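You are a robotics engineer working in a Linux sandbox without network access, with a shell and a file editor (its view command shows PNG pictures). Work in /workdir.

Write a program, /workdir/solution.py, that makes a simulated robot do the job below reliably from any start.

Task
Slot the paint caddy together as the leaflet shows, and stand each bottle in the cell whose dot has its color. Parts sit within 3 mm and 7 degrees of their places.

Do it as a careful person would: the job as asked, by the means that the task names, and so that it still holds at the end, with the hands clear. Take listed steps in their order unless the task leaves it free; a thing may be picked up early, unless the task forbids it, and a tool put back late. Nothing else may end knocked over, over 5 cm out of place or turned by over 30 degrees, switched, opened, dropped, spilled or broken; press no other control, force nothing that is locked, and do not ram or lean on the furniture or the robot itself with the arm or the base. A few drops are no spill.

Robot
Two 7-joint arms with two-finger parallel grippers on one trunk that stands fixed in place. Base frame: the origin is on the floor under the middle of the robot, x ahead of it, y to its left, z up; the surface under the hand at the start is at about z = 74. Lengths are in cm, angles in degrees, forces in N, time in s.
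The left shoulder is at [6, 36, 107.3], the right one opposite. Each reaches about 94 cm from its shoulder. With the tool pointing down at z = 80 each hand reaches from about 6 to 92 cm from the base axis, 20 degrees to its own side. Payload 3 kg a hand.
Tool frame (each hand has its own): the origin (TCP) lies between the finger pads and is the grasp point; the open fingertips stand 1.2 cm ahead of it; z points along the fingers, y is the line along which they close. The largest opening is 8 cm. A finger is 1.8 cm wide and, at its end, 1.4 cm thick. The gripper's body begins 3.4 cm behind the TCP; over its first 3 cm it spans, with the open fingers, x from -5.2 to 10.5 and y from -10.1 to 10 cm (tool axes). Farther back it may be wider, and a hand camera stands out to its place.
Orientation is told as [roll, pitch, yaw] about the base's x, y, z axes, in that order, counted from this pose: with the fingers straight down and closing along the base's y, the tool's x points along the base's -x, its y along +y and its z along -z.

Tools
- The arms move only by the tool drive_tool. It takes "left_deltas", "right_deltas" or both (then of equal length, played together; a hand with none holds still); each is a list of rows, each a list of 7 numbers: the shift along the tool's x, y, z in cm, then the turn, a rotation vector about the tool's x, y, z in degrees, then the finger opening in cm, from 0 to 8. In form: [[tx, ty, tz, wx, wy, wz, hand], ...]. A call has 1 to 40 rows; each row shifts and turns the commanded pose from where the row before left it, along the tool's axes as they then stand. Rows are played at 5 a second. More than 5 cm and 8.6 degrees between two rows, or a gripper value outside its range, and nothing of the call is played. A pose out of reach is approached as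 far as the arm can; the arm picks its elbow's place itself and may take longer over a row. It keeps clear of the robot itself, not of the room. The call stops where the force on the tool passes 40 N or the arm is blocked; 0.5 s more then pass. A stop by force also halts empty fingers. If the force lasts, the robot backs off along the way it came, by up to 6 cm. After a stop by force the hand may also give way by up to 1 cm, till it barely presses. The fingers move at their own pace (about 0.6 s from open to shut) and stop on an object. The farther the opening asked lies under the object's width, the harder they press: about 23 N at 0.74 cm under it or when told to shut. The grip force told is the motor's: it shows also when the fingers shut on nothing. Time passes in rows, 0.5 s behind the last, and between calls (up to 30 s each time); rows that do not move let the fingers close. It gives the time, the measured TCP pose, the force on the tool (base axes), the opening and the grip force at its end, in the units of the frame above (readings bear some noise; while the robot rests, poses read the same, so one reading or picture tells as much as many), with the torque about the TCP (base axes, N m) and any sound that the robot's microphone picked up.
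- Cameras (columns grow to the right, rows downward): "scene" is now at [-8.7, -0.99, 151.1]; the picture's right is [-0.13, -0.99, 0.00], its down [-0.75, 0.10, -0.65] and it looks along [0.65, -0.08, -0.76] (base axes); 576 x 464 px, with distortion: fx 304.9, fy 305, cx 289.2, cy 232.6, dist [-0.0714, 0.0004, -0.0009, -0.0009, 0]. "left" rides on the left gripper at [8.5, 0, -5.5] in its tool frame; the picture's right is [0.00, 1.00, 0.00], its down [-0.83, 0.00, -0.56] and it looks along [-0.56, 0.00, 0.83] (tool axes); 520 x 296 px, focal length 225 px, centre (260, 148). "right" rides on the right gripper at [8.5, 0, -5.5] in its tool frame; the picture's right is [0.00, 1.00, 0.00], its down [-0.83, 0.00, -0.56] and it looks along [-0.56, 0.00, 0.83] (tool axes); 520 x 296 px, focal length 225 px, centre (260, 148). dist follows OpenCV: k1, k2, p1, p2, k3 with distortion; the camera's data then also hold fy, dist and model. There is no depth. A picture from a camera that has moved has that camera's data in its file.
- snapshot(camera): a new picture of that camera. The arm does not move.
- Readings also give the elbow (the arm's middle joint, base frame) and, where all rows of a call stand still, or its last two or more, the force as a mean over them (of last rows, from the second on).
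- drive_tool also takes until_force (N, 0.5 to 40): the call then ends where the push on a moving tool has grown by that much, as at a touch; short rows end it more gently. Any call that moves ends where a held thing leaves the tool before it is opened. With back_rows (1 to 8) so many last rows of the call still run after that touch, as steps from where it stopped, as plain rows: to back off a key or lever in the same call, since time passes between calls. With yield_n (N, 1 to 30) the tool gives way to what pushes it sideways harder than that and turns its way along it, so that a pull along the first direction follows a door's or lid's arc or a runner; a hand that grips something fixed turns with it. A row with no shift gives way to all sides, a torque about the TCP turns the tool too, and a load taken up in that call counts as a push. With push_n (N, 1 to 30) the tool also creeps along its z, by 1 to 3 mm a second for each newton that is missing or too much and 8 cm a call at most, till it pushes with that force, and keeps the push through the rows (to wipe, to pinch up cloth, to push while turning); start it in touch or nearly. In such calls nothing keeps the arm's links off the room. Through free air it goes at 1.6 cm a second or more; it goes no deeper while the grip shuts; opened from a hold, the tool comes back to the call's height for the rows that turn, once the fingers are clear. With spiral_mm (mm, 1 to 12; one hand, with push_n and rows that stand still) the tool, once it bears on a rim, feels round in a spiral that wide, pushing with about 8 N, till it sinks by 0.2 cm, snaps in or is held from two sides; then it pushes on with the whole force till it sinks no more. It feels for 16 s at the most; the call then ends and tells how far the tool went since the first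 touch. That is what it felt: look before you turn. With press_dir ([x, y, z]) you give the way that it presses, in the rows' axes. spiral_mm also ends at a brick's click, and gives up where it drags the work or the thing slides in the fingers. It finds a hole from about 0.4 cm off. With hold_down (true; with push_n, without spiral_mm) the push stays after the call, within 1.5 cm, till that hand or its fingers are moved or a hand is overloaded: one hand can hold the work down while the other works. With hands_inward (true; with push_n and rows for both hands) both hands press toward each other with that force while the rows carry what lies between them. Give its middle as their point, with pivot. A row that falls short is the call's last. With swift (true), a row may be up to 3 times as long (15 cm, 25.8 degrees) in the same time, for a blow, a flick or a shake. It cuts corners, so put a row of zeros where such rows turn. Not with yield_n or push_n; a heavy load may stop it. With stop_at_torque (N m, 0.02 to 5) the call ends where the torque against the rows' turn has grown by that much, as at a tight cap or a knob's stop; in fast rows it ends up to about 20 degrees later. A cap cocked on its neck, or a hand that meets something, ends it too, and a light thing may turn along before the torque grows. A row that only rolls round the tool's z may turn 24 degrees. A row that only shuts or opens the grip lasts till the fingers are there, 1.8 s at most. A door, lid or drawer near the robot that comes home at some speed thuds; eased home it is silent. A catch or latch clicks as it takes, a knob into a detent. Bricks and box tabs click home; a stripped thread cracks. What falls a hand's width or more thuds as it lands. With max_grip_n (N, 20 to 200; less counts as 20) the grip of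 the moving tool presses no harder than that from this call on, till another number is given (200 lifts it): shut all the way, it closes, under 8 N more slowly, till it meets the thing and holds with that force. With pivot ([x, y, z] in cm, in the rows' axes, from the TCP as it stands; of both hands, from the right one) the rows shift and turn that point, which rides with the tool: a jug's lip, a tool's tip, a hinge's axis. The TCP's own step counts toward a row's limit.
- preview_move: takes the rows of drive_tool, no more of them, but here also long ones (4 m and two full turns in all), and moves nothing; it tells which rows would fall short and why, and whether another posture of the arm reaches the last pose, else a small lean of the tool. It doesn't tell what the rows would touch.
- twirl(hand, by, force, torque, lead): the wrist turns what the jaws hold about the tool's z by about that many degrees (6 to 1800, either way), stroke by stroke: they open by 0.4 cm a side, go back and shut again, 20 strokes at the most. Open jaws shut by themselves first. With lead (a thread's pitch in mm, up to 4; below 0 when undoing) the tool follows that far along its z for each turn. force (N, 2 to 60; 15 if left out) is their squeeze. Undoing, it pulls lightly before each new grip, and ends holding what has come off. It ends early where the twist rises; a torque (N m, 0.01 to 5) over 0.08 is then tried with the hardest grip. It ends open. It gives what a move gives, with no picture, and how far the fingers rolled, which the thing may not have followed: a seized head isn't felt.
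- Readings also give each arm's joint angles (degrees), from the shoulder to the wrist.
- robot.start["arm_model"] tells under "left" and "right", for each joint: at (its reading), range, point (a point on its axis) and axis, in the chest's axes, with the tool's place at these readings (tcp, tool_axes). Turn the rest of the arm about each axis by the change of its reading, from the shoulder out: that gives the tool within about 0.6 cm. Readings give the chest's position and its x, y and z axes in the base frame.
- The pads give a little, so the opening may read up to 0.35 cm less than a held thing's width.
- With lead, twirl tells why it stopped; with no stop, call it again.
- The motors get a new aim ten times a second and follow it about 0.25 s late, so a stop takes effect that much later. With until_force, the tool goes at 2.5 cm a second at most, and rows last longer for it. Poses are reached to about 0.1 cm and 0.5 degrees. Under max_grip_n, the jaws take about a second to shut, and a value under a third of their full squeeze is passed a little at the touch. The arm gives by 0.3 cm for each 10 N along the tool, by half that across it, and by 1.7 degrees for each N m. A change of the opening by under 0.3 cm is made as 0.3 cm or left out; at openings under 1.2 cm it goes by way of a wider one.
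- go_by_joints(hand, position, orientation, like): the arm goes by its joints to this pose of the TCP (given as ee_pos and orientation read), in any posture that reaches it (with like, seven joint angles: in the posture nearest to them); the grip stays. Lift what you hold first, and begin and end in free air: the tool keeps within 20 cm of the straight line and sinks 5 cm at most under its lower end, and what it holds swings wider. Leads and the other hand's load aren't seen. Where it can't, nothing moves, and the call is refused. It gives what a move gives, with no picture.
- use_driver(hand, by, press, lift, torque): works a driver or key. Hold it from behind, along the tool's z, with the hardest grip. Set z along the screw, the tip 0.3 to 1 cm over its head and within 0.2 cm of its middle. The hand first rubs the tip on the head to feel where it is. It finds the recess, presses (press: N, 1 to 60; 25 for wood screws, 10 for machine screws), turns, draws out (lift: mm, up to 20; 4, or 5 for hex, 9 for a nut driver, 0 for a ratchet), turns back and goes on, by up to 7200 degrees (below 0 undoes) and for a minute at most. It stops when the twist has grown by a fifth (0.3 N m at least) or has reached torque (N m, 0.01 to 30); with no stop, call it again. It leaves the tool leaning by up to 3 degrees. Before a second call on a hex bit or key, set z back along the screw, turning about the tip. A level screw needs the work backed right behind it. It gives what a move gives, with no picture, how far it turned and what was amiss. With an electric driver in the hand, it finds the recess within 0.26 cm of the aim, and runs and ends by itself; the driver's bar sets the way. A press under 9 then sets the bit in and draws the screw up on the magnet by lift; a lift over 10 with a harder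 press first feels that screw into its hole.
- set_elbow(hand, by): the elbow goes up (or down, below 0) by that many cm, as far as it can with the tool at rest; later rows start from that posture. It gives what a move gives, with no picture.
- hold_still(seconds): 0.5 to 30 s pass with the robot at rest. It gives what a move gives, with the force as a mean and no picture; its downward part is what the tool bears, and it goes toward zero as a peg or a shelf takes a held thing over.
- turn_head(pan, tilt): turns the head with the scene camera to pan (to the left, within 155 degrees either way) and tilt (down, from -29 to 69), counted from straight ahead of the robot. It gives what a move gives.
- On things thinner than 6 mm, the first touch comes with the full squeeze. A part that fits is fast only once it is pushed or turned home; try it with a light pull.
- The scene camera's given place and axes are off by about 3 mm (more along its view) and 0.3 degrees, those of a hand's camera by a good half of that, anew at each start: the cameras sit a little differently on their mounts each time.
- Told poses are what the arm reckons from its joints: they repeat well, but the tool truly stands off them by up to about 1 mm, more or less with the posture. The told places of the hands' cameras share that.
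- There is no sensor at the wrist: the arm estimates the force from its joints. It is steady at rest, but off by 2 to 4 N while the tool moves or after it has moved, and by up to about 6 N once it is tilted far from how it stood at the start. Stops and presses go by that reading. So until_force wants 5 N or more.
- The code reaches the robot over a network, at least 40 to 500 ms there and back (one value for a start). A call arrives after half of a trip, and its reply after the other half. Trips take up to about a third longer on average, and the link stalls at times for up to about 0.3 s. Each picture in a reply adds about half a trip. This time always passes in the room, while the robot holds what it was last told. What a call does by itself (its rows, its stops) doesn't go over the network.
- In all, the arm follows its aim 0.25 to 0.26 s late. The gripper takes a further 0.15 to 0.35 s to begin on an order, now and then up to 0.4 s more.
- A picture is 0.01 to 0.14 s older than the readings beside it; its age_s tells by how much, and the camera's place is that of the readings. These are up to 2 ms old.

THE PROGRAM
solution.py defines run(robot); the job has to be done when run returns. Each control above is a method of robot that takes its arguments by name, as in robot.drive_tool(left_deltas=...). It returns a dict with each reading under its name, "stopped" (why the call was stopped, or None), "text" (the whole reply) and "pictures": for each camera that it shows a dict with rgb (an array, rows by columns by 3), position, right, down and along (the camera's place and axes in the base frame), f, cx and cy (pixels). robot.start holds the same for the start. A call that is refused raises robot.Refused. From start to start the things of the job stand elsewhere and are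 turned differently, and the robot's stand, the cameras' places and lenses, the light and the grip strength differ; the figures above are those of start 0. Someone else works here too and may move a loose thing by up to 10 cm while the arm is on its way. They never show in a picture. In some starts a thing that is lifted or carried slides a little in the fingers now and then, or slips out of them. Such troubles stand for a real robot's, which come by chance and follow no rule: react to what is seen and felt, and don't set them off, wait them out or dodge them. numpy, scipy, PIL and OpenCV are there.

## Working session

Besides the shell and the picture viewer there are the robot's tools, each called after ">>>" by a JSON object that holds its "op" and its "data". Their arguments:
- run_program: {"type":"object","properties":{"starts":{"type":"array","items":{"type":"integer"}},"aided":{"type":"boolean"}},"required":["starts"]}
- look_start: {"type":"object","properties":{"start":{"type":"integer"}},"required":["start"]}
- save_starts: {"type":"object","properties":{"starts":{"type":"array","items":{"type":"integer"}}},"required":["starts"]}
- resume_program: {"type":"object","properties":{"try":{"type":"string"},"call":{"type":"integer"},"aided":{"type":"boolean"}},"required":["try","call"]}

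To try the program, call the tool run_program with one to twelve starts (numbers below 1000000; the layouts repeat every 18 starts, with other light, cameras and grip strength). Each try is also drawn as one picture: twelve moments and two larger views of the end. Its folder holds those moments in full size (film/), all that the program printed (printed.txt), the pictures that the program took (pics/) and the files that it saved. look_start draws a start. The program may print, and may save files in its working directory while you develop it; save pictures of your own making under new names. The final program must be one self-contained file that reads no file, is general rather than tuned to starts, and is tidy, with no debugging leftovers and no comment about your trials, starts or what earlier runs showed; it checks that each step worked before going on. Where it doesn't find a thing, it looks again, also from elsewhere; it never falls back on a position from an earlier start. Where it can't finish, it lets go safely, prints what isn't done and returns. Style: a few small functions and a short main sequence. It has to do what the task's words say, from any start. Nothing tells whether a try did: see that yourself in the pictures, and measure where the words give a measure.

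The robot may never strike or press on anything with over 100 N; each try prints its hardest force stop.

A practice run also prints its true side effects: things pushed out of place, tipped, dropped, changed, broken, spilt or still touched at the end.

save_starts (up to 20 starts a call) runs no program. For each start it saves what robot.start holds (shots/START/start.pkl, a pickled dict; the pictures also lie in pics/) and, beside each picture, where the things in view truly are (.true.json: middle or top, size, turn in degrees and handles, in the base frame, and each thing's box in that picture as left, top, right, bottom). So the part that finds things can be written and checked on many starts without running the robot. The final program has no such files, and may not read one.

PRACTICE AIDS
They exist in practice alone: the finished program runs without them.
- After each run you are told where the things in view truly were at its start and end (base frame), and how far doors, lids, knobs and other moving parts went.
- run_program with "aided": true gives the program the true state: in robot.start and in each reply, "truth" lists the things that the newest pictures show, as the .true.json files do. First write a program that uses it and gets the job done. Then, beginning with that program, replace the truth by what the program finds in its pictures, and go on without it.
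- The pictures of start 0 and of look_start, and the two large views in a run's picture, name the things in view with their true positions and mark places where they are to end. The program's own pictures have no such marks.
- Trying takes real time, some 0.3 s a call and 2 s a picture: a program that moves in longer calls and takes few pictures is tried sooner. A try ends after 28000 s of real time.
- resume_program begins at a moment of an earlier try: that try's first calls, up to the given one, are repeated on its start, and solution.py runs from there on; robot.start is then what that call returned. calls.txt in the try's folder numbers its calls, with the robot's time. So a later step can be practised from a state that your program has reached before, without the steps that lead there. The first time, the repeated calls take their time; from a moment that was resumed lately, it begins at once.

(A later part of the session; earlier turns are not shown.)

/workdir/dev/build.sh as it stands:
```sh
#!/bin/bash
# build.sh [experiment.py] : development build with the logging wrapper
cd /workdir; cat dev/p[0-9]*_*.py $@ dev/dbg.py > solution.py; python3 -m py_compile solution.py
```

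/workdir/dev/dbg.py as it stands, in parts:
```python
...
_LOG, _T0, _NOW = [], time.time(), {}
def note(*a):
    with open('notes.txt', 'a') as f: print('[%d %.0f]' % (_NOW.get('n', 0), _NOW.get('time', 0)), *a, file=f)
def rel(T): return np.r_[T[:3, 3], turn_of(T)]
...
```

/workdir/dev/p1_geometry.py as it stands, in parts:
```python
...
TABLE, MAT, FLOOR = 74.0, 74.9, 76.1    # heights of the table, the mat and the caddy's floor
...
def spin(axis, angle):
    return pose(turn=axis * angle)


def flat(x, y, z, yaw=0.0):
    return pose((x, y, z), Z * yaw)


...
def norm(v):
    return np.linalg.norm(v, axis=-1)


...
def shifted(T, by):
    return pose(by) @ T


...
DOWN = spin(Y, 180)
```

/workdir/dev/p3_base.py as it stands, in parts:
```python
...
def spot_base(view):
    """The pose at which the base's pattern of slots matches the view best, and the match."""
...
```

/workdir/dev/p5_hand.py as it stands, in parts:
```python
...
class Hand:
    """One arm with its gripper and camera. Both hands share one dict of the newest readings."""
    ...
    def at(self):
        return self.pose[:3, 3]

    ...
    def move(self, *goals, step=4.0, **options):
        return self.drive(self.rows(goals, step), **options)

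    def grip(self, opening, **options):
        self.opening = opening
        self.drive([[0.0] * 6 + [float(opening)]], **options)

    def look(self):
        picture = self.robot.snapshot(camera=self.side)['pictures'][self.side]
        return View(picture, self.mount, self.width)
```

View /workdir/v/a.png

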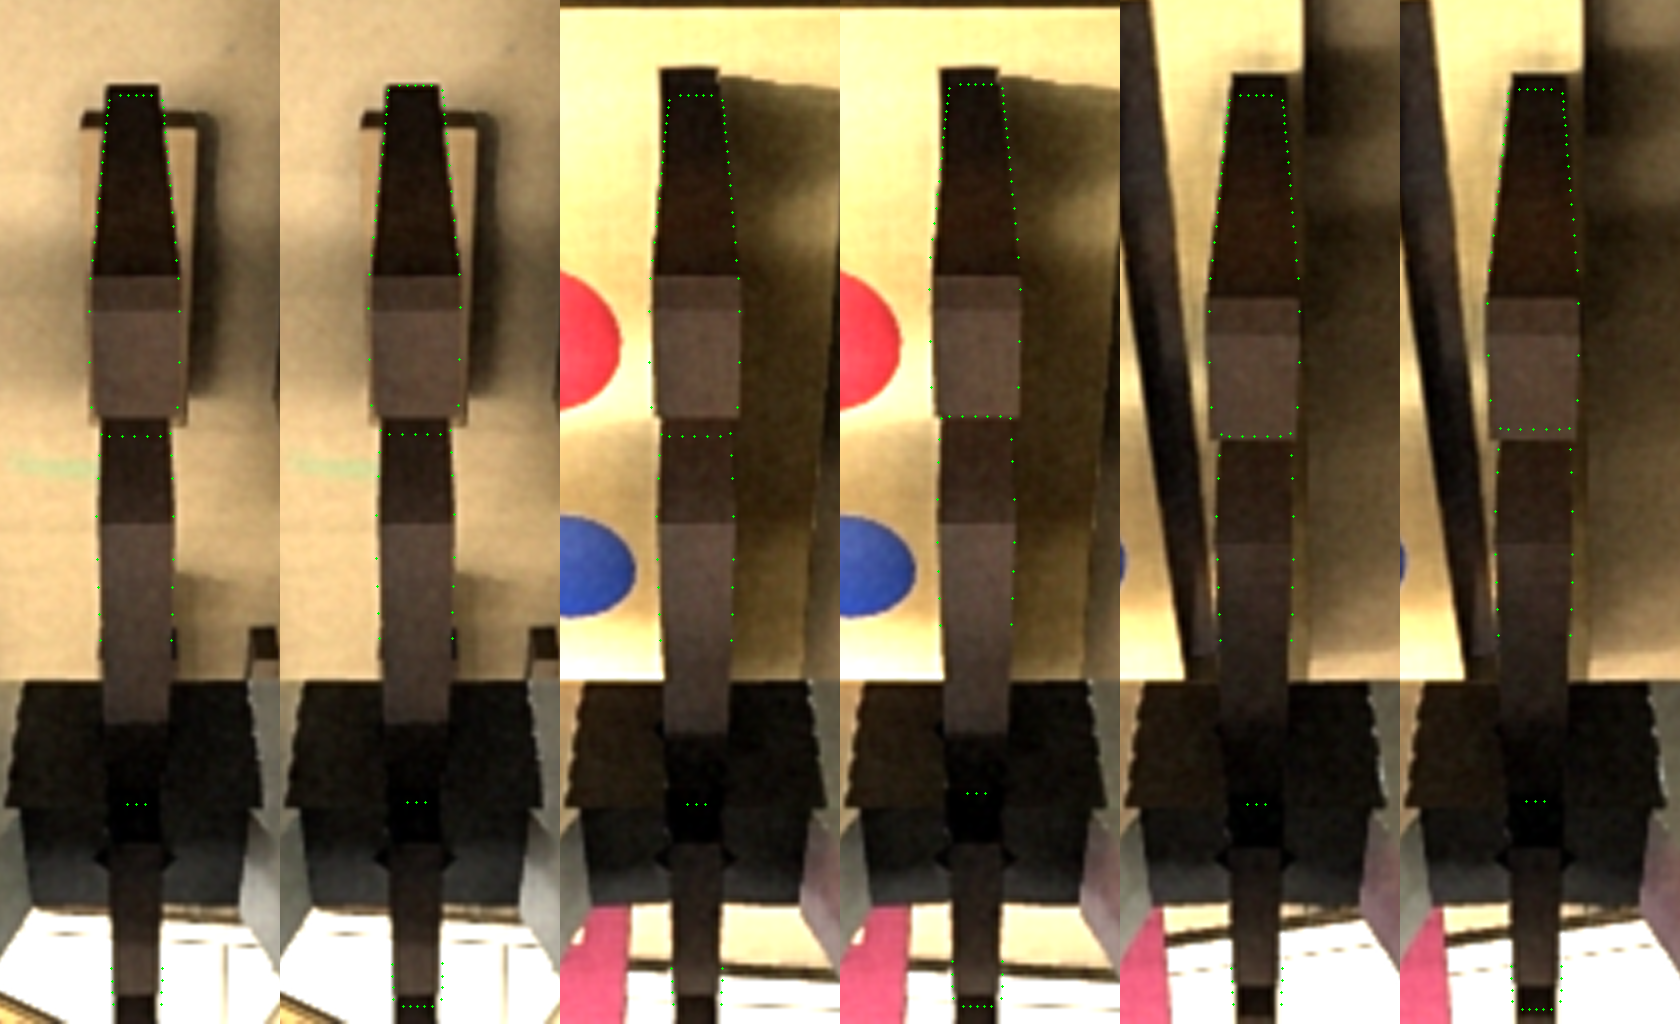

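```bash
cd /workdir; cat > dev/e5.py <<'EOF'

def tool(x, y, z, yaw=0, pitch=0): return flat(x, y, z, yaw) @ spin(Y, pitch) @ DOWN
def short(t): return t['name'].replace('sealed ', '').replace(' acrylic bottle', '').replace('short caddy ', '').replace('long caddy ', '').replace('caddy ', '')
def run(robot):
    rd = dict(robot.start); L, R = Hand(robot, 'left', rd), Hand(robot, 'right', rd)
    things = list(robot.start['truth'])
    H = [t for t in things if 'handle' in t['name']][0]['centre']; B = flat(H[0] - 13, H[1] + 3, FLOOR)
    R.move(tool(46, -36, 110)); L.move(tool(46.5, 22, 112))
    def now(h, t, near):
        h.look(); c = [u for u in _NOW['truth'] if u['name'] == t['name']]
        if not c: robot.snapshot(camera='scene'); c = [u for u in _NOW['truth'] if u['name'] == t['name']]
        return min(c, key=lambda u: norm(np.array(u['centre']) - near)) if c else None
    def base(h):
        v = h.look(); m, T = spot_base(v)
        if m > 0.1 and norm(T[:3, 3] - B[:3, 3]) > 0.8: note('BASE MOVED', rel(T), rel(B), m)
    base(L)
    for t in things:
        c = np.array(t['centre']); name = short(t)
        if t['tilt'] or 'handle' in name: continue
        h = R if 'bottle' in t['name'] else L
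        if h is R and L.at[1] < 35: base(L); L.move(tool(46, 40, 110))
        if np.hypot(c[0] - 6, c[1] - 36 * h.sign) > 78: continue
        top = t['foot_top_z'][1]
        h.opening = 4.2 if h is R else 2.5
        h.move(tool(c[0], c[1], 96)); h.move(tool(c[0], c[1], top + 3))
        u = now(h, t, c)
        if u is None or norm(np.array(u['centre']) - c) > 0.25:
            note('MOVED', name, c, u and (u['centre'], u['yaw'], u['tilt'])); h.move(tool(c[0], c[1], 96)); continue
        h.move(tool(c[0], c[1], top - 0.1), step=1); h.grip(0)
        off = c - h.at; out = []
        mid = B[:3, 3] + (-4, 6 * h.sign, 0)
        lost = False
        for goal, step in ((tool(c[0], c[1], top + 2), 1), (tool(c[0], c[1], 102), 4), (tool(mid[0], mid[1], 102), 4), (tool(c[0], c[1], 102), 4), (tool(c[0], c[1], top + 2), 3)):
            stop = h.move(goal, step=step); u = now(h, t, h.at + off)
            d = np.array(u['centre']) - h.at - off if u else None
            out.append((d, u and u['tilt'], h.width))
            if stop or h.width < 0.3 or (u and norm(d) > 3):
                note('LOST', name, len(out), 'at', h.at, 'w', h.width, u and (u['centre'], u['yaw'], u['tilt']), stop); lost = True; break
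        if any(d is not None and (norm(d) > 0.25 or tl > 1) for d, tl, w in out[:len(out) - lost]): note('SLID', name, *out)
        elif not lost: note('ok', name)
        if not lost: h.move(tool(c[0], c[1], top - 0.1), step=0.4, until_force=7)
        h.grip(4.2 if h is R else 2.5); h.move(shifted(h.pose, Z * (102 - h.at[2])))
    R.move(tool(46, -22, 112)); base(R)
EOF
dev/build.sh dev/e5.py
```

```text
(no output)
```

>>> {"op": "run_program", "data": {"starts": [18,20,23,24,27,31,32,33], "aided": true}}

```text
start 18: the program ran to its end; ended at 378 s after 257 calls; force stops 0; side effects: none; picture: runs/007_start18/film.png
truly, at the start (base frame, cm): short caddy divider middle [46.7, 18.5, 77.7], turned 0.0 degrees; short caddy divider middle [61.7, 18.5, 77.7], turned 0.0 degrees; short caddy divider middle [46.7, 23.0, 77.7], turned 0.0 degrees; short caddy divider middle [61.7, 23.0, 77.7], turned 0.0 degrees; short caddy divider middle [46.7, 27.5, 77.7], turned 0.0 degrees; short caddy divider middle [61.7, 27.5, 77.7], turned 0.0 degrees; long caddy side middle [54.9, 32.0, 77.3], turned 0.0 degrees; long caddy side middle [54.9, 36.5, 77.3], turned 0.0 degrees; caddy handle panel middle [67.4, -3.0, 82.2], turned -90.0 degrees; sealed red acrylic bottle middle [42.7, -32.4, 79.9], turned 81.0 degrees; sealed orange acrylic bottle middle [44.4, -19.0, 79.9], turned -86.0 degrees; sealed yellow acrylic bottle middle [45.8, -46.2, 79.0], turned -1.0 degrees; sealed green acrylic bottle middle [62.1, -45.3, 79.0], turned -7.0 degrees; sealed teal acrylic bottle middle [38.3, -39.6, 79.9], turned 95.0 degrees; sealed blue acrylic bottle middle [77.8, -32.7, 75.7], turned -91.0 degrees; sealed purple acrylic bottle middle [64.3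, -32.0, 79.9], turned 13.0 degrees
truly, at the end (base frame, cm): short caddy divider middle [46.7, 18.5, 77.7], turned 0.0 degrees; short caddy divider middle [61.7, 18.5, 77.7], turned 0.0 degrees; short caddy divider middle [46.7, 23.0, 77.7], turned 0.0 degrees; short caddy divider middle [61.7, 23.0, 77.7], turned 0.0 degrees; short caddy divider middle [46.6, 27.5, 77.7], turned 0.0 degrees; short caddy divider middle [61.7, 27.5, 77.7], turned 0.0 degrees; long caddy side middle [54.9, 32.0, 77.3], turned 0.0 degrees; long caddy side middle [54.9, 36.5, 77.3], turned 0.0 degrees; caddy handle panel middle [67.4, -3.0, 82.2], turned -90.0 degrees; sealed red acrylic bottle middle [42.7, -32.4, 79.9], turned 81.0 degrees; sealed orange acrylic bottle middle [44.4, -19.0, 79.9], turned -86.0 degrees; sealed yellow acrylic bottle middle [45.9, -46.2, 79.0], turned -1.0 degrees; sealed green acrylic bottle middle [62.1, -45.2, 79.0], turned -7.0 degrees; sealed teal acrylic bottle middle [38.2, -39.6, 79.9], turned 94.0 degrees; sealed blue acrylic bottle middle [77.8, -32.7, 75.7], turned -91.0 degrees; sealed purple acrylic bottle middle [64.2, -31.9, 79.9], turned 13.0 degrees

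start 20: the program ran to its end; ended at 367 s after 241 calls; force stops 0; side effects: none; picture: runs/007_start20/film.png
truly, at the start (base frame, cm): short caddy divider middle [51.7, 13.5, 77.7], turned 0.0 degrees; short caddy divider middle [66.7, 13.5, 77.7], turned 0.0 degrees; short caddy divider middle [51.7, 18.0, 77.7], turned 0.0 degrees; short caddy divider middle [66.7, 18.0, 77.7], turned 0.0 degrees; short caddy divider middle [51.7, 22.5, 77.7], turned 0.0 degrees; short caddy divider middle [66.7, 22.5, 77.7], turned 0.0 degrees; long caddy side middle [59.9, 27.0, 77.3], turned 0.0 degrees; long caddy side middle [59.9, 31.5, 77.3], turned 0.0 degrees; caddy handle panel middle [72.4, -8.0, 82.2], turned -90.0 degrees; sealed red acrylic bottle middle [43.2, -3.7, 79.9], turned 123.0 degrees; sealed orange acrylic bottle middle [53.2, -23.9, 79.9], turned 124.0 degrees; sealed yellow acrylic bottle middle [58.0, -52.4, 79.0], turned 38.0 degrees; sealed green acrylic bottle middle [62.0, -52.6, 75.7], turned 180.0 degrees; sealed teal acrylic bottle middle [81.1, -33.6, 75.7], turned 90.0 degrees; sealed blue acrylic bottle middle [48.5, -10.9, 79.9], turned 11.0 degrees; sealed purple acrylic bottle middle [47.6, -31.2, 79.9], turned 85.0 degrees
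truly, at the end (base frame, cm): short caddy divider middle [51.7, 13.5, 77.7], turned 0.0 degrees; short caddy divider middle [66.7, 13.5, 77.7], turned -1.0 degrees; short caddy divider middle [51.7, 18.0, 77.7], turned 0.0 degrees; short caddy divider middle [66.8, 18.0, 77.7], turned 0.0 degrees; short caddy divider middle [51.7, 22.5, 77.7], turned 0.0 degrees; short caddy divider middle [66.6, 22.5, 77.7], turned 0.0 degrees; long caddy side middle [59.9, 27.0, 77.3], turned 0.0 degrees; long caddy side middle [59.9, 31.5, 77.3], turned 0.0 degrees; caddy handle panel middle [72.4, -8.0, 82.2], turned -90.0 degrees; sealed red acrylic bottle middle [43.2, -3.8, 79.9], turned 123.0 degrees; sealed orange acrylic bottle middle [53.3, -24.0, 79.9], turned 124.0 degrees; sealed yellow acrylic bottle middle [58.0, -52.3, 79.0], turned 38.0 degrees; sealed green acrylic bottle middle [62.0, -52.6, 75.7], turned 180.0 degrees; sealed teal acrylic bottle middle [81.1, -33.6, 75.7], turned 90.0 degrees; sealed blue acrylic bottle middle [48.4, -10.9, 79.9], turned 11.0 degrees; sealed purple acrylic bottle middle [47.6, -31.2, 79.9], turned 85.0 degrees

start 23: the program ran to its end; ended at 286 s after 247 calls; force stops 0; side effects: none; picture: runs/007_start23/film.png
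truly, at the start (base frame, cm): short caddy divider middle [51.7, 18.5, 77.7], turned 0.0 degrees; short caddy divider middle [66.7, 18.5, 77.7], turned 0.0 degrees; short caddy divider middle [51.7, 23.0, 77.7], turned 0.0 degrees; short caddy divider middle [66.7, 23.0, 77.7], turned 0.0 degrees; short caddy divider middle [51.7, 27.5, 77.7], turned 0.0 degrees; short caddy divider middle [66.7, 27.5, 77.7], turned 0.0 degrees; long caddy side middle [59.9, 32.0, 77.3], turned 0.0 degrees; long caddy side middle [59.9, 36.5, 77.3], turned 0.0 degrees; caddy handle panel middle [72.4, -3.0, 82.2], turned -90.0 degrees; sealed red acrylic bottle middle [45.5, -25.4, 79.9], turned -124.0 degrees; sealed orange acrylic bottle middle [49.4, -19.0, 79.9], turned -86.0 degrees; sealed yellow acrylic bottle middle [59.1, -47.0, 75.7], turned 0.0 degrees; sealed green acrylic bottle middle [46.1, -34.9, 79.9], turned 113.0 degrees; sealed teal acrylic bottle middle [63.7, -27.2, 79.9], turned 139.0 degrees; sealed blue acrylic bottle middle [47.2, -10.2, 79.9], turned -174.0 degrees; sealed purple acrylic bottle middle [70.2, -22.6, 79.9], turned 138.0 degrees
truly, at the end (base frame, cm): short caddy divider middle [51.7, 18.5, 77.7], turned 0.0 degrees; short caddy divider middle [57.8, 7.8, 79.1], turned -4.0 degrees; short caddy divider middle [51.9, 22.9, 77.7], turned 0.0 degrees; short caddy divider middle [66.7, 23.0, 77.7], turned 0.0 degrees; short caddy divider middle [51.7, 27.5, 77.7], turned 0.0 degrees; short caddy divider middle [66.7, 27.5, 77.7], turned 0.0 degrees; long caddy side middle [60.0, 32.0, 77.3], turned 0.0 degrees; long caddy side middle [59.9, 36.5, 77.3], turned 0.0 degrees; caddy handle panel middle [72.4, -3.0, 82.2], turned -90.0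 degrees; sealed red acrylic bottle middle [45.5, -25.5, 79.9], turned -124.0 degrees; sealed orange acrylic bottle middle [49.4, -19.0, 79.9], turned -86.0 degrees; sealed yellow acrylic bottle middle [59.1, -47.0, 75.7], turned 0.0 degrees; sealed green acrylic bottle middle [46.1, -34.8, 79.9], turned 113.0 degrees; sealed teal acrylic bottle middle [69.5, -27.9, 76.6], turned 83.0 degrees; sealed blue acrylic bottle middle [47.2, -10.2, 79.9], turned -174.0 degrees; sealed purple acrylic bottle middle [70.1, -22.6, 79.9], turned 141.0 degrees

start 24: the program ran to its end; ended at 327 s after 277 calls; force stops 0; side effects: none; picture: runs/007_start24/film.png
truly, at the start (base frame, cm): short caddy divider middle [51.7, 8.5, 77.7], turned 0.0 degrees; short caddy divider middle [66.7, 8.5, 77.7], turned 0.0 degrees; short caddy divider middle [51.7, 13.0, 77.7], turned 0.0 degrees; short caddy divider middle [66.7, 13.0, 77.7], turned 0.0 degrees; short caddy divider middle [51.7, 17.5, 77.7], turned 0.0 degrees; short caddy divider middle [66.7, 17.5, 77.7], turned 0.0 degrees; long caddy side middle [59.9, 22.0, 77.3], turned 0.0 degrees; long caddy side middle [59.9, 26.5, 77.3], turned 0.0 degrees; caddy handle panel middle [72.4, -13.0, 82.2], turned -90.0 degrees; sealed red acrylic bottle middle [47.2, -39.2, 79.9], turned -167.0 degrees; sealed orange acrylic bottle middle [49.4, -29.0, 79.9], turned -86.0 degrees; sealed yellow acrylic bottle middle [49.3, -56.2, 79.0], turned -54.0 degrees; sealed green acrylic bottle middle [77.1, -43.3, 79.0], turned 168.0 degrees; sealed teal acrylic bottle middle [58.2, -42.5, 79.9], turned 75.0 degrees; sealed blue acrylic bottle middle [71.9, -34.0, 79.9], turned -170.0 degrees; sealed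 purple acrylic bottle middle [63.4, -36.2, 79.9], turned -51.0 degrees
truly, at the end (base frame, cm): short caddy divider middle [51.7, 8.5, 77.7], turned 0.0 degrees; short caddy divider middle [66.7, 8.5, 77.7], turned 0.0 degrees; short caddy divider middle [51.7, 13.0, 77.7], turned 0.0 degrees; short caddy divider middle [66.7, 13.0, 77.7], turned 0.0 degrees; short caddy divider middle [51.7, 17.5, 77.7], turned 0.0 degrees; short caddy divider middle [66.6, 17.5, 77.7], turned 0.0 degrees; long caddy side middle [60.0, 22.0, 77.3], turned 0.0 degrees; long caddy side middle [60.0, 26.5, 77.3], turned 0.0 degrees; caddy handle panel middle [72.4, -13.0, 82.2], turned -90.0 degrees; sealed red acrylic bottle middle [47.2, -39.1, 79.9], turned -167.0 degrees; sealed orange acrylic bottle middle [49.3, -29.0, 79.9], turned -86.0 degrees; sealed yellow acrylic bottle middle [49.3, -56.1, 79.0], turned -54.0 degrees; sealed green acrylic bottle middle [77.1, -43.5, 79.0], turned 167.0 degrees; sealed teal acrylic bottle middle [58.1, -42.5, 79.9], turned 75.0 degrees; sealed blue acrylic bottle middle [72.0, -34.0, 79.9], turned -169.0 degrees; sealed purple acrylic bottle middle [63.4, -36.3, 79.9], turned -53.0 degrees

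start 27: the program ran to its end; ended at 314 s after 277 calls; force stops 0; side effects: none; picture: runs/007_start27/film.png
truly, at the start (base frame, cm): short caddy divider middle [56.7, 13.5, 77.7], turned 0.0 degrees; short caddy divider middle [71.7, 13.5, 77.7], turned 0.0 degrees; short caddy divider middle [56.7, 18.0, 77.7], turned 0.0 degrees; short caddy divider middle [71.7, 18.0, 77.7], turned 0.0 degrees; short caddy divider middle [56.7, 22.5, 77.7], turned 0.0 degrees; short caddy divider middle [71.7, 22.5, 77.7], turned 0.0 degrees; long caddy side middle [64.9, 27.0, 77.3], turned 0.0 degrees; long caddy side middle [64.9, 31.5, 77.3], turned 0.0 degrees; caddy handle panel middle [77.4, -8.0, 82.2], turned -90.0 degrees; sealed red acrylic bottle middle [49.0, -35.1, 79.9], turned -65.0 degrees; sealed orange acrylic bottle middle [54.4, -24.0, 79.9], turned -86.0 degrees; sealed yellow acrylic bottle middle [58.2, -43.1, 79.9], turned -14.0 degrees; sealed green acrylic bottle middle [65.8, -51.0, 79.0], turned -114.0 degrees; sealed teal acrylic bottle middle [78.5, -32.3, 79.9], turned -168.0 degrees; sealed blue acrylic bottle middle [75.5, -25.8, 79.9], turned -29.0 degrees; sealed purple acrylic bottle middle [51.4, -15.6, 79.9], turned -28.0 degrees
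truly, at the end (base frame, cm): short caddy divider middle [56.7, 13.5, 77.7], turned 0.0 degrees; short caddy divider middle [71.7, 13.5, 77.7], turned 0.0 degrees; short caddy divider middle [56.8, 18.0, 77.7], turned 0.0 degrees; short caddy divider middle [71.7, 17.9, 77.7], turned 0.0 degrees; short caddy divider middle [56.6, 22.5, 77.7], turned 0.0 degrees; short caddy divider middle [71.9, 22.5, 77.7], turned 0.0 degrees; long caddy side middle [64.9, 27.0, 77.3], turned 0.0 degrees; long caddy side middle [64.8, 31.5, 77.3], turned 0.0 degrees; caddy handle panel middle [77.4, -8.0, 82.2], turned -90.0 degrees; sealed red acrylic bottle middle [48.9, -35.2, 79.9], turned -65.0 degrees; sealed orange acrylic bottle middle [54.3, -24.0, 79.9], turned -87.0 degrees; sealed yellow acrylic bottle middle [58.2, -43.0, 79.9], turned -14.0 degrees; sealed green acrylic bottle middle [65.7, -51.0, 79.0], turned -114.0 degrees; sealed teal acrylic bottle middle [78.5, -32.4, 79.9], turned -168.0 degrees; sealed blue acrylic bottle middle [75.4, -25.9, 79.9], turned -29.0 degrees; sealed purple acrylic bottle middle [51.3, -15.5, 79.9], turned -28.0 degrees

start 31: the program ran to its end; ended at 319 s after 257 calls; force stops 0; side effects: none; picture: runs/007_start31/film.png
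truly, at the start (base frame, cm): short caddy divider middle [51.7, 23.5, 77.7], turned 0.0 degrees; short caddy divider middle [66.7, 23.5, 77.7], turned 0.0 degrees; short caddy divider middle [51.7, 28.0, 77.7], turned 0.0 degrees; short caddy divider middle [66.7, 28.0, 77.7], turned 0.0 degrees; short caddy divider middle [51.7, 32.5, 77.7], turned 0.0 degrees; short caddy divider middle [66.7, 32.5, 77.7], turned 0.0 degrees; long caddy side middle [59.9, 37.0, 77.3], turned 0.0 degrees; long caddy side middle [59.9, 41.5, 77.3], turned 0.0 degrees; caddy handle panel middle [72.4, 2.0, 82.2], turned -90.0 degrees; sealed red acrylic bottle middle [49.0, -4.0, 79.9], turned 89.0 degrees; sealed orange acrylic bottle middle [51.0, -19.3, 79.9], turned -6.0 degrees; sealed yellow acrylic bottle middle [68.9, -34.0, 79.9], turned -135.0 degrees; sealed green acrylic bottle middle [47.0, -30.1, 79.9], turned -151.0 degrees; sealed teal acrylic bottle middle [82.8, -26.8, 75.7], turned 88.0 degrees; sealed blue acrylic bottle middle [43.5, -10.1, 79.9], turned -84.0 degrees; sealed purple acrylic bottle middle [64.8, -27.8, 79.9], turned -41.0 degrees
truly, at the end (base frame, cm): short caddy divider middle [51.6, 23.5, 77.7], turned 0.0 degrees; short caddy divider middle [66.7, 23.5, 77.7], turned 0.0 degrees; short caddy divider middle [51.7, 28.0, 77.7], turned 0.0 degrees; short caddy divider middle [66.6, 27.9, 77.7], turned 0.0 degrees; short caddy divider middle [51.6, 32.5, 77.7], turned 0.0 degrees; short caddy divider middle [66.8, 32.5, 77.7], turned 0.0 degrees; long caddy side middle [59.9, 37.0, 77.3], turned 0.0 degrees; long caddy side middle [60.1, 41.4, 77.3], turned 0.0 degrees; caddy handle panel middle [72.4, 2.0, 82.2], turned -90.0 degrees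; sealed red acrylic bottle middle [49.0, -4.1, 79.9], turned 89.0 degrees; sealed orange acrylic bottle middle [51.0, -19.2, 79.9], turned -6.0 degrees; sealed yellow acrylic bottle middle [68.9, -34.0, 79.9], turned -140.0 degrees; sealed green acrylic bottle middle [46.9, -30.1, 79.9], turned -151.0 degrees; sealed teal acrylic bottle middle [82.8, -26.8, 75.7], turned 88.0 degrees; sealed blue acrylic bottle middle [43.4, -10.2, 79.9], turned -84.0 degrees; sealed purple acrylic bottle middle [64.8, -27.8, 79.9], turned -41.0 degrees

start 32: the program ran to its end; ended at 317 s after 257 calls; force stops 0; side effects: none; picture: runs/007_start32/film.png
truly, at the start (base frame, cm): short caddy divider middle [51.7, 28.5, 77.7], turned 0.0 degrees; short caddy divider middle [66.7, 28.5, 77.7], turned 0.0 degrees; short caddy divider middle [51.7, 33.0, 77.7], turned 0.0 degrees; short caddy divider middle [66.7, 33.0, 77.7], turned 0.0 degrees; short caddy divider middle [51.7, 37.5, 77.7], turned 0.0 degrees; short caddy divider middle [66.7, 37.5, 77.7], turned 0.0 degrees; long caddy side middle [59.9, 42.0, 77.3], turned 0.0 degrees; long caddy side middle [59.9, 46.5, 77.3], turned 0.0 degrees; caddy handle panel middle [72.4, 7.0, 82.2], turned -90.0 degrees; sealed red acrylic bottle middle [44.4, -2.9, 79.9], turned 168.0 degrees; sealed orange acrylic bottle middle [49.4, -9.0, 79.9], turned -86.0 degrees; sealed yellow acrylic bottle middle [62.2, -26.2, 79.9], turned 160.0 degrees; sealed green acrylic bottle middle [51.3, -24.1, 79.9], turned 178.0 degrees; sealed teal acrylic bottle middle [62.8, -17.3, 79.9], turned 72.0 degrees; sealed blue acrylic bottle middle [72.2, -10.9, 79.9], turned -17.0 degrees; sealed purple acrylic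 bottle middle [43.5, 6.0, 79.9], turned 117.0 degrees
truly, at the end (base frame, cm): short caddy divider middle [51.8, 28.5, 77.7], turned 0.0 degrees; short caddy divider middle [66.7, 28.5, 77.7], turned 0.0 degrees; short caddy divider middle [51.8, 33.0, 77.7], turned 0.0 degrees; short caddy divider middle [66.7, 33.0, 77.7], turned 0.0 degrees; short caddy divider middle [51.7, 37.5, 77.7], turned 0.0 degrees; short caddy divider middle [66.8, 37.5, 77.7], turned 0.0 degrees; long caddy side middle [60.0, 42.0, 77.3], turned 0.0 degrees; long caddy side middle [59.9, 46.5, 77.3], turned 0.0 degrees; caddy handle panel middle [72.4, 7.0, 82.2], turned -90.0 degrees; sealed red acrylic bottle middle [44.5, -3.0, 79.9], turned 168.0 degrees; sealed orange acrylic bottle middle [49.3, -9.0, 79.9], turned -87.0 degrees; sealed yellow acrylic bottle middle [62.1, -26.2, 79.9], turned 160.0 degrees; sealed green acrylic bottle middle [51.2, -24.1, 79.9], turned 179.0 degrees; sealed teal acrylic bottle middle [62.8, -17.3, 79.9], turned 72.0 degrees; sealed blue acrylic bottle middle [72.1, -10.8, 79.9], turned -13.0 degrees; sealed purple acrylic bottle middle [43.4, 6.1, 79.9], turned 117.0 degrees

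start 33: the program ran to its end; ended at 302 s after 257 calls; force stops 0; side effects: none; picture: runs/007_start33/film.png
truly, at the start (base frame, cm): short caddy divider middle [51.7, 18.5, 77.7], turned 0.0 degrees; short caddy divider middle [66.7, 18.5, 77.7], turned 0.0 degrees; short caddy divider middle [51.7, 23.0, 77.7], turned 0.0 degrees; short caddy divider middle [66.7, 23.0, 77.7], turned 0.0 degrees; short caddy divider middle [51.7, 27.5, 77.7], turned 0.0 degrees; short caddy divider middle [66.7, 27.5, 77.7], turned 0.0 degrees; long caddy side middle [59.9, 32.0, 77.3], turned 0.0 degrees; long caddy side middle [59.9, 36.5, 77.3], turned 0.0 degrees; caddy handle panel middle [72.4, -3.0, 82.2], turned -90.0 degrees; sealed red acrylic bottle middle [48.0, 5.1, 79.9], turned -162.0 degrees; sealed orange acrylic bottle middle [49.4, -19.0, 79.9], turned -86.0 degrees; sealed yellow acrylic bottle middle [64.0, -43.8, 79.0], turned 167.0 degrees; sealed green acrylic bottle middle [49.7, -37.6, 79.9], turned 30.0 degrees; sealed teal acrylic bottle middle [47.6, -25.3, 79.9], turned -64.0 degrees; sealed blue acrylic bottle middle [71.1, -19.5, 79.9], turned 76.0 degrees; sealed purple acrylic bottle middle [82.5, -30.9, 75.7], turned -88.0 degrees
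truly, at the end (base frame, cm): short caddy divider middle [51.7, 18.5, 77.7], turned 0.0 degrees; short caddy divider middle [66.7, 18.5, 77.7], turned 0.0 degrees; short caddy divider middle [51.8, 23.0, 77.7], turned 0.0 degrees; short caddy divider middle [66.6, 23.0, 77.7], turned 0.0 degrees; short caddy divider middle [51.7, 27.5, 77.7], turned 0.0 degrees; short caddy divider middle [66.6, 27.5, 77.7], turned 0.0 degrees; long caddy side middle [59.9, 32.0, 77.3], turned 0.0 degrees; long caddy side middle [59.9, 36.5, 77.3], turned 0.0 degrees; caddy handle panel middle [72.4, -3.0, 82.2], turned -90.0 degrees; sealed red acrylic bottle middle [48.0, 5.1, 79.9], turned -162.0 degrees; sealed orange acrylic bottle middle [49.4, -19.1, 79.9], turned -87.0 degrees; sealed yellow acrylic bottle middle [63.9, -43.8, 79.0], turned 167.0 degrees; sealed green acrylic bottle middle [49.8, -37.4, 79.9], turned 31.0 degrees; sealed teal acrylic bottle middle [47.6, -25.3, 79.9], turned -64.0 degrees; sealed blue acrylic bottle middle [71.0, -19.5, 79.9], turned 76.0 degrees; sealed purple acrylic bottle middle [82.5, -30.9, 75.7], turned -88.0 degrees
```

```bash
cd /workdir; ls; ls runs; for s in 18 20 23 24 27 31 32 33; do echo "== $s"; cat runs/007_start$s/notes.txt | cut -c1-200; done
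```

```text
__pycache__
dev
pics
runs
shots
solution.py
start0
v
002_start5
003_start0
004_start0
005_start0
005_start1
005_start11
005_start12
005_start2
005_start3
005_start4
005_start7
005_start8
006_start0
007_start18
007_start20
007_start23
007_start24
007_start27
007_start31
007_start32
007_start33
== 18
[18 24] ok divider
[36 50] ok divider
[54 76] ok divider
[72 103] ok divider
[90 129] ok divider
[108 155] ok divider
[126 181] ok side
[144 207] ok side
[162 232] ok red
[180 257] ok orange
[198 287] ok yellow
[216 314] ok green
[234 344] ok teal
[252 370] ok purple
[257 377] wall 251 cpu 3
== 20
[18 24] ok divider
[36 50] ok divider
[54 76] ok divider
[72 103] ok divider
[90 129] ok divider
[108 156] ok divider
[126 185] ok side
[144 213] ok side
[148 219] BASE MOVED [65.75 25.75 76.1   0.    0.    0.  ] [59.4 -5.  76.1  0.   0.   0. ] 0.1072012
[164 245] ok red
[182 272] ok orange
[200 301] ok yellow
[218 329] ok blue
[236 358] ok purple
[241 366] wall 240 cpu 3
== 23
[18 20] SLID divider (array([ 0.01,  0.04, -0.03]), 0, 0.53) (array([-0.06, -0.03, -0.53]), 0, 0.51) (array([-0.  ,  0.01, -0.53]), 0, 0.51) (array([-0.08,  0.03, -0.61]), 0, 0.51) (array([-0.01,  0. 
[34 37] LOST divider 4 at [ 60.09  11.16 101.96] w 0.0 ([57.8, 7.8, 79.1], -4.0, 0) stopped in row 3 (left hand): the held thing left the tool; the commanded pose is now the measured one
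[51 55] SLID divider (array([-0.02, -0.07, -0.06]), 1, 0.53) (array([-0.03, -0.04, -0.25]), 1, 0.53) (array([ 0.03, -0.12, -0.27]), 0, 0.53) (array([ 0.  , -0.07, -0.28]), 0, 0.53) (array([ 0.07, -0.1
[69 76] ok divider
[87 96] SLID divider (array([ 0.03, -0.02,  0.05]), 0, 0.53) (array([ 0.01, -0.01,  0.02]), 0, 0.53) (array([ 0.02,  0.  , -0.09]), 0, 0.53) (array([-0.02, -0.01,  0.02]), 0, 0.53) (array([-0.04,  0.0
[105 118] ok divider
[123 142] ok side
[141 163] ok side
[159 186] ok red
[177 206] ok orange
[195 227] ok green
[207 241] LOST teal 2 at [ 63.74 -27.19 100.49] w 0.0 ([69.5, -27.9, 76.6], 83.0, 90) stopped in row 4 (right hand): the held thing left the tool; the commanded pose is now the measured one
[224 258] ok blue
[242 279] ok purple
[247 286] BASE MOVED [59.5 -4.5 76.1  0.   0.   0. ] [59.4  0.  76.1  0.   0.   0. ] 0.14896162
[247 286] wall 210 cpu 3
== 24
[18 19] ok divider
[36 39] ok divider
[54 60] ok divider
[72 81] ok divider
[90 102] SLID divider (array([-0.03, -0.03, -0.21]), 1, 0.53) (array([-0.04,  0.03, -0.25]), 0, 0.53) (array([ 0.03,  0.  , -0.25]), 0, 0.53) (array([ 0.05,  0.03, -0.25]), 0, 0.53) (array([ 0.08,  0.
[108 124] ok divider
[126 146] ok side
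[144 167] ok side
[148 172] BASE MOVED [65.75 20.75 76.1   0.    0.    0.  ] [ 59.4 -10.   76.1   0.    0.    0. ] 0.1113979
[164 191] ok red
[182 211] ok orange
[200 234] ok yellow
[218 257] ok green
[236 278] ok teal
[254 299] ok blue
[272 320] ok purple
[277 327] wall 248 cpu 3
== 27
[18 18] ok divider
[36 36] ok divider
[54 56] ok divider
[72 75] ok divider
[90 95] ok divider
[108 115] ok divider
[126 135] ok side
[144 155] ok side
[148 160] BASE MOVED [71.   20.75 76.1   0.    0.    0.  ] [64.4 -5.  76.1  0.   0.   0. ] 0.11413141
[164 180] ok red
[182 200] ok orange
[200 223] ok yellow
[218 246] ok green
[236 268] ok teal
[254 287] ok blue
[272 308] ok purple
[277 314] wall 237 cpu 3
== 31
[18 21] ok divider
[36 43] ok divider
[54 65] SLID divider (array([-0.02,  0.06,  0.03]), 1, 0.55) (array([ 0.06,  0.05, -0.39]), 1, 0.52) (array([ 0.02,  0.07, -0.48]), 1, 0.52) (array([ 0.06,  0.08, -0.44]), 1, 0.52) (array([ 0.03,  0.0
[72 87] ok divider
[90 109] ok divider
[108 132] ok divider
[126 154] ok side
[144 177] ok side
[162 198] ok red
[180 220] ok orange
[198 244] ok yellow
[216 267] ok green
[234 288] ok blue
[252 311] ok purple
[257 318] wall 233 cpu 3
== 32
[10 12] LOST divider 1 at [51.72 28.58 82.46] w 0.0 ([51.8, 28.5, 77.7], 0.0, 0) stopped in row 3 (left hand): the held thing left the tool; the commanded pose is now the measured one
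[27 32] ok divider
[45 53] SLID divider (array([-0.04,  0.05, -0.02]), 0, 0.53) (array([ 0.07, -0.02, -0.31]), 0, 0.53) (array([ 0.06, -0.01, -0.4 ]), 1, 0.53) (array([ 0.01,  0.03, -0.38]), 0, 0.53) (array([-0.03,  0.0
[63 75] SLID divider (array([-0.01, -0.04,  0.03]), 1, 0.53) (array([0.  , 0.01, 0.01]), 1, 0.53) (array([ 0.04, -0.03, -0.04]), 0, 0.53) (array([-0.02,  0.05, -0.31]), 0, 0.53) (array([-0.05,  0.05, 
[81 98] SLID divider (array([ 0.  ,  0.11, -0.01]), 1, 0.53) (array([0.05, 0.04, 0.03]), 1, 0.53) (array([ 0.05,  0.02, -0.05]), 1, 0.53) (array([0.07, 0.08, 0.05]), 1, 0.53) (array([ 0.08,  0.13, -0.
[99 120] SLID divider (array([ 0.04, -0.02, -0.01]), 0, 0.53) (array([ 0.05,  0.02, -0.48]), 1, 0.53) (array([ 0.04, -0.03, -0.49]), 1, 0.53) (array([ 0.04,  0.04, -0.51]), 1, 0.53) (array([ 0.03,  0.
[117 143] ok side
[127 156] LOST side 1 at [59.89 46.54 81.62] w 0.0 ([59.9, 46.5, 77.3], 0.0, 0) stopped in row 3 (left hand): the held thing left the tool; the commanded pose is now the measured one
[144 178] ok red
[162 200] ok orange
[180 223] ok yellow
[198 245] ok green
[216 267] ok teal
[234 288] SLID blue (array([ 0.04, -0.08, -0.  ]), 0, 2.45) (array([ 0.  , -0.01,  0.04]), 1, 2.45) (array([-0.03,  0.07, -0.01]), 0, 2.45) (array([ 0.03, -0.04, -0.03]), 0, 2.45) (array([-0.08, -0.01
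[252 309] ok purple
[257 317] wall 230 cpu 3
== 33
[18 19] ok divider
[36 39] ok divider
[54 60] ok divider
[72 80] ok divider
[90 102] ok divider
[108 123] ok divider
[126 144] ok side
[144 166] ok side
[162 187] ok red
[180 208] ok orange
[198 232] ok yellow
[216 253] ok green
[234 274] ok teal
[252 295] ok blue
[257 302] wall 227 cpu 3
```

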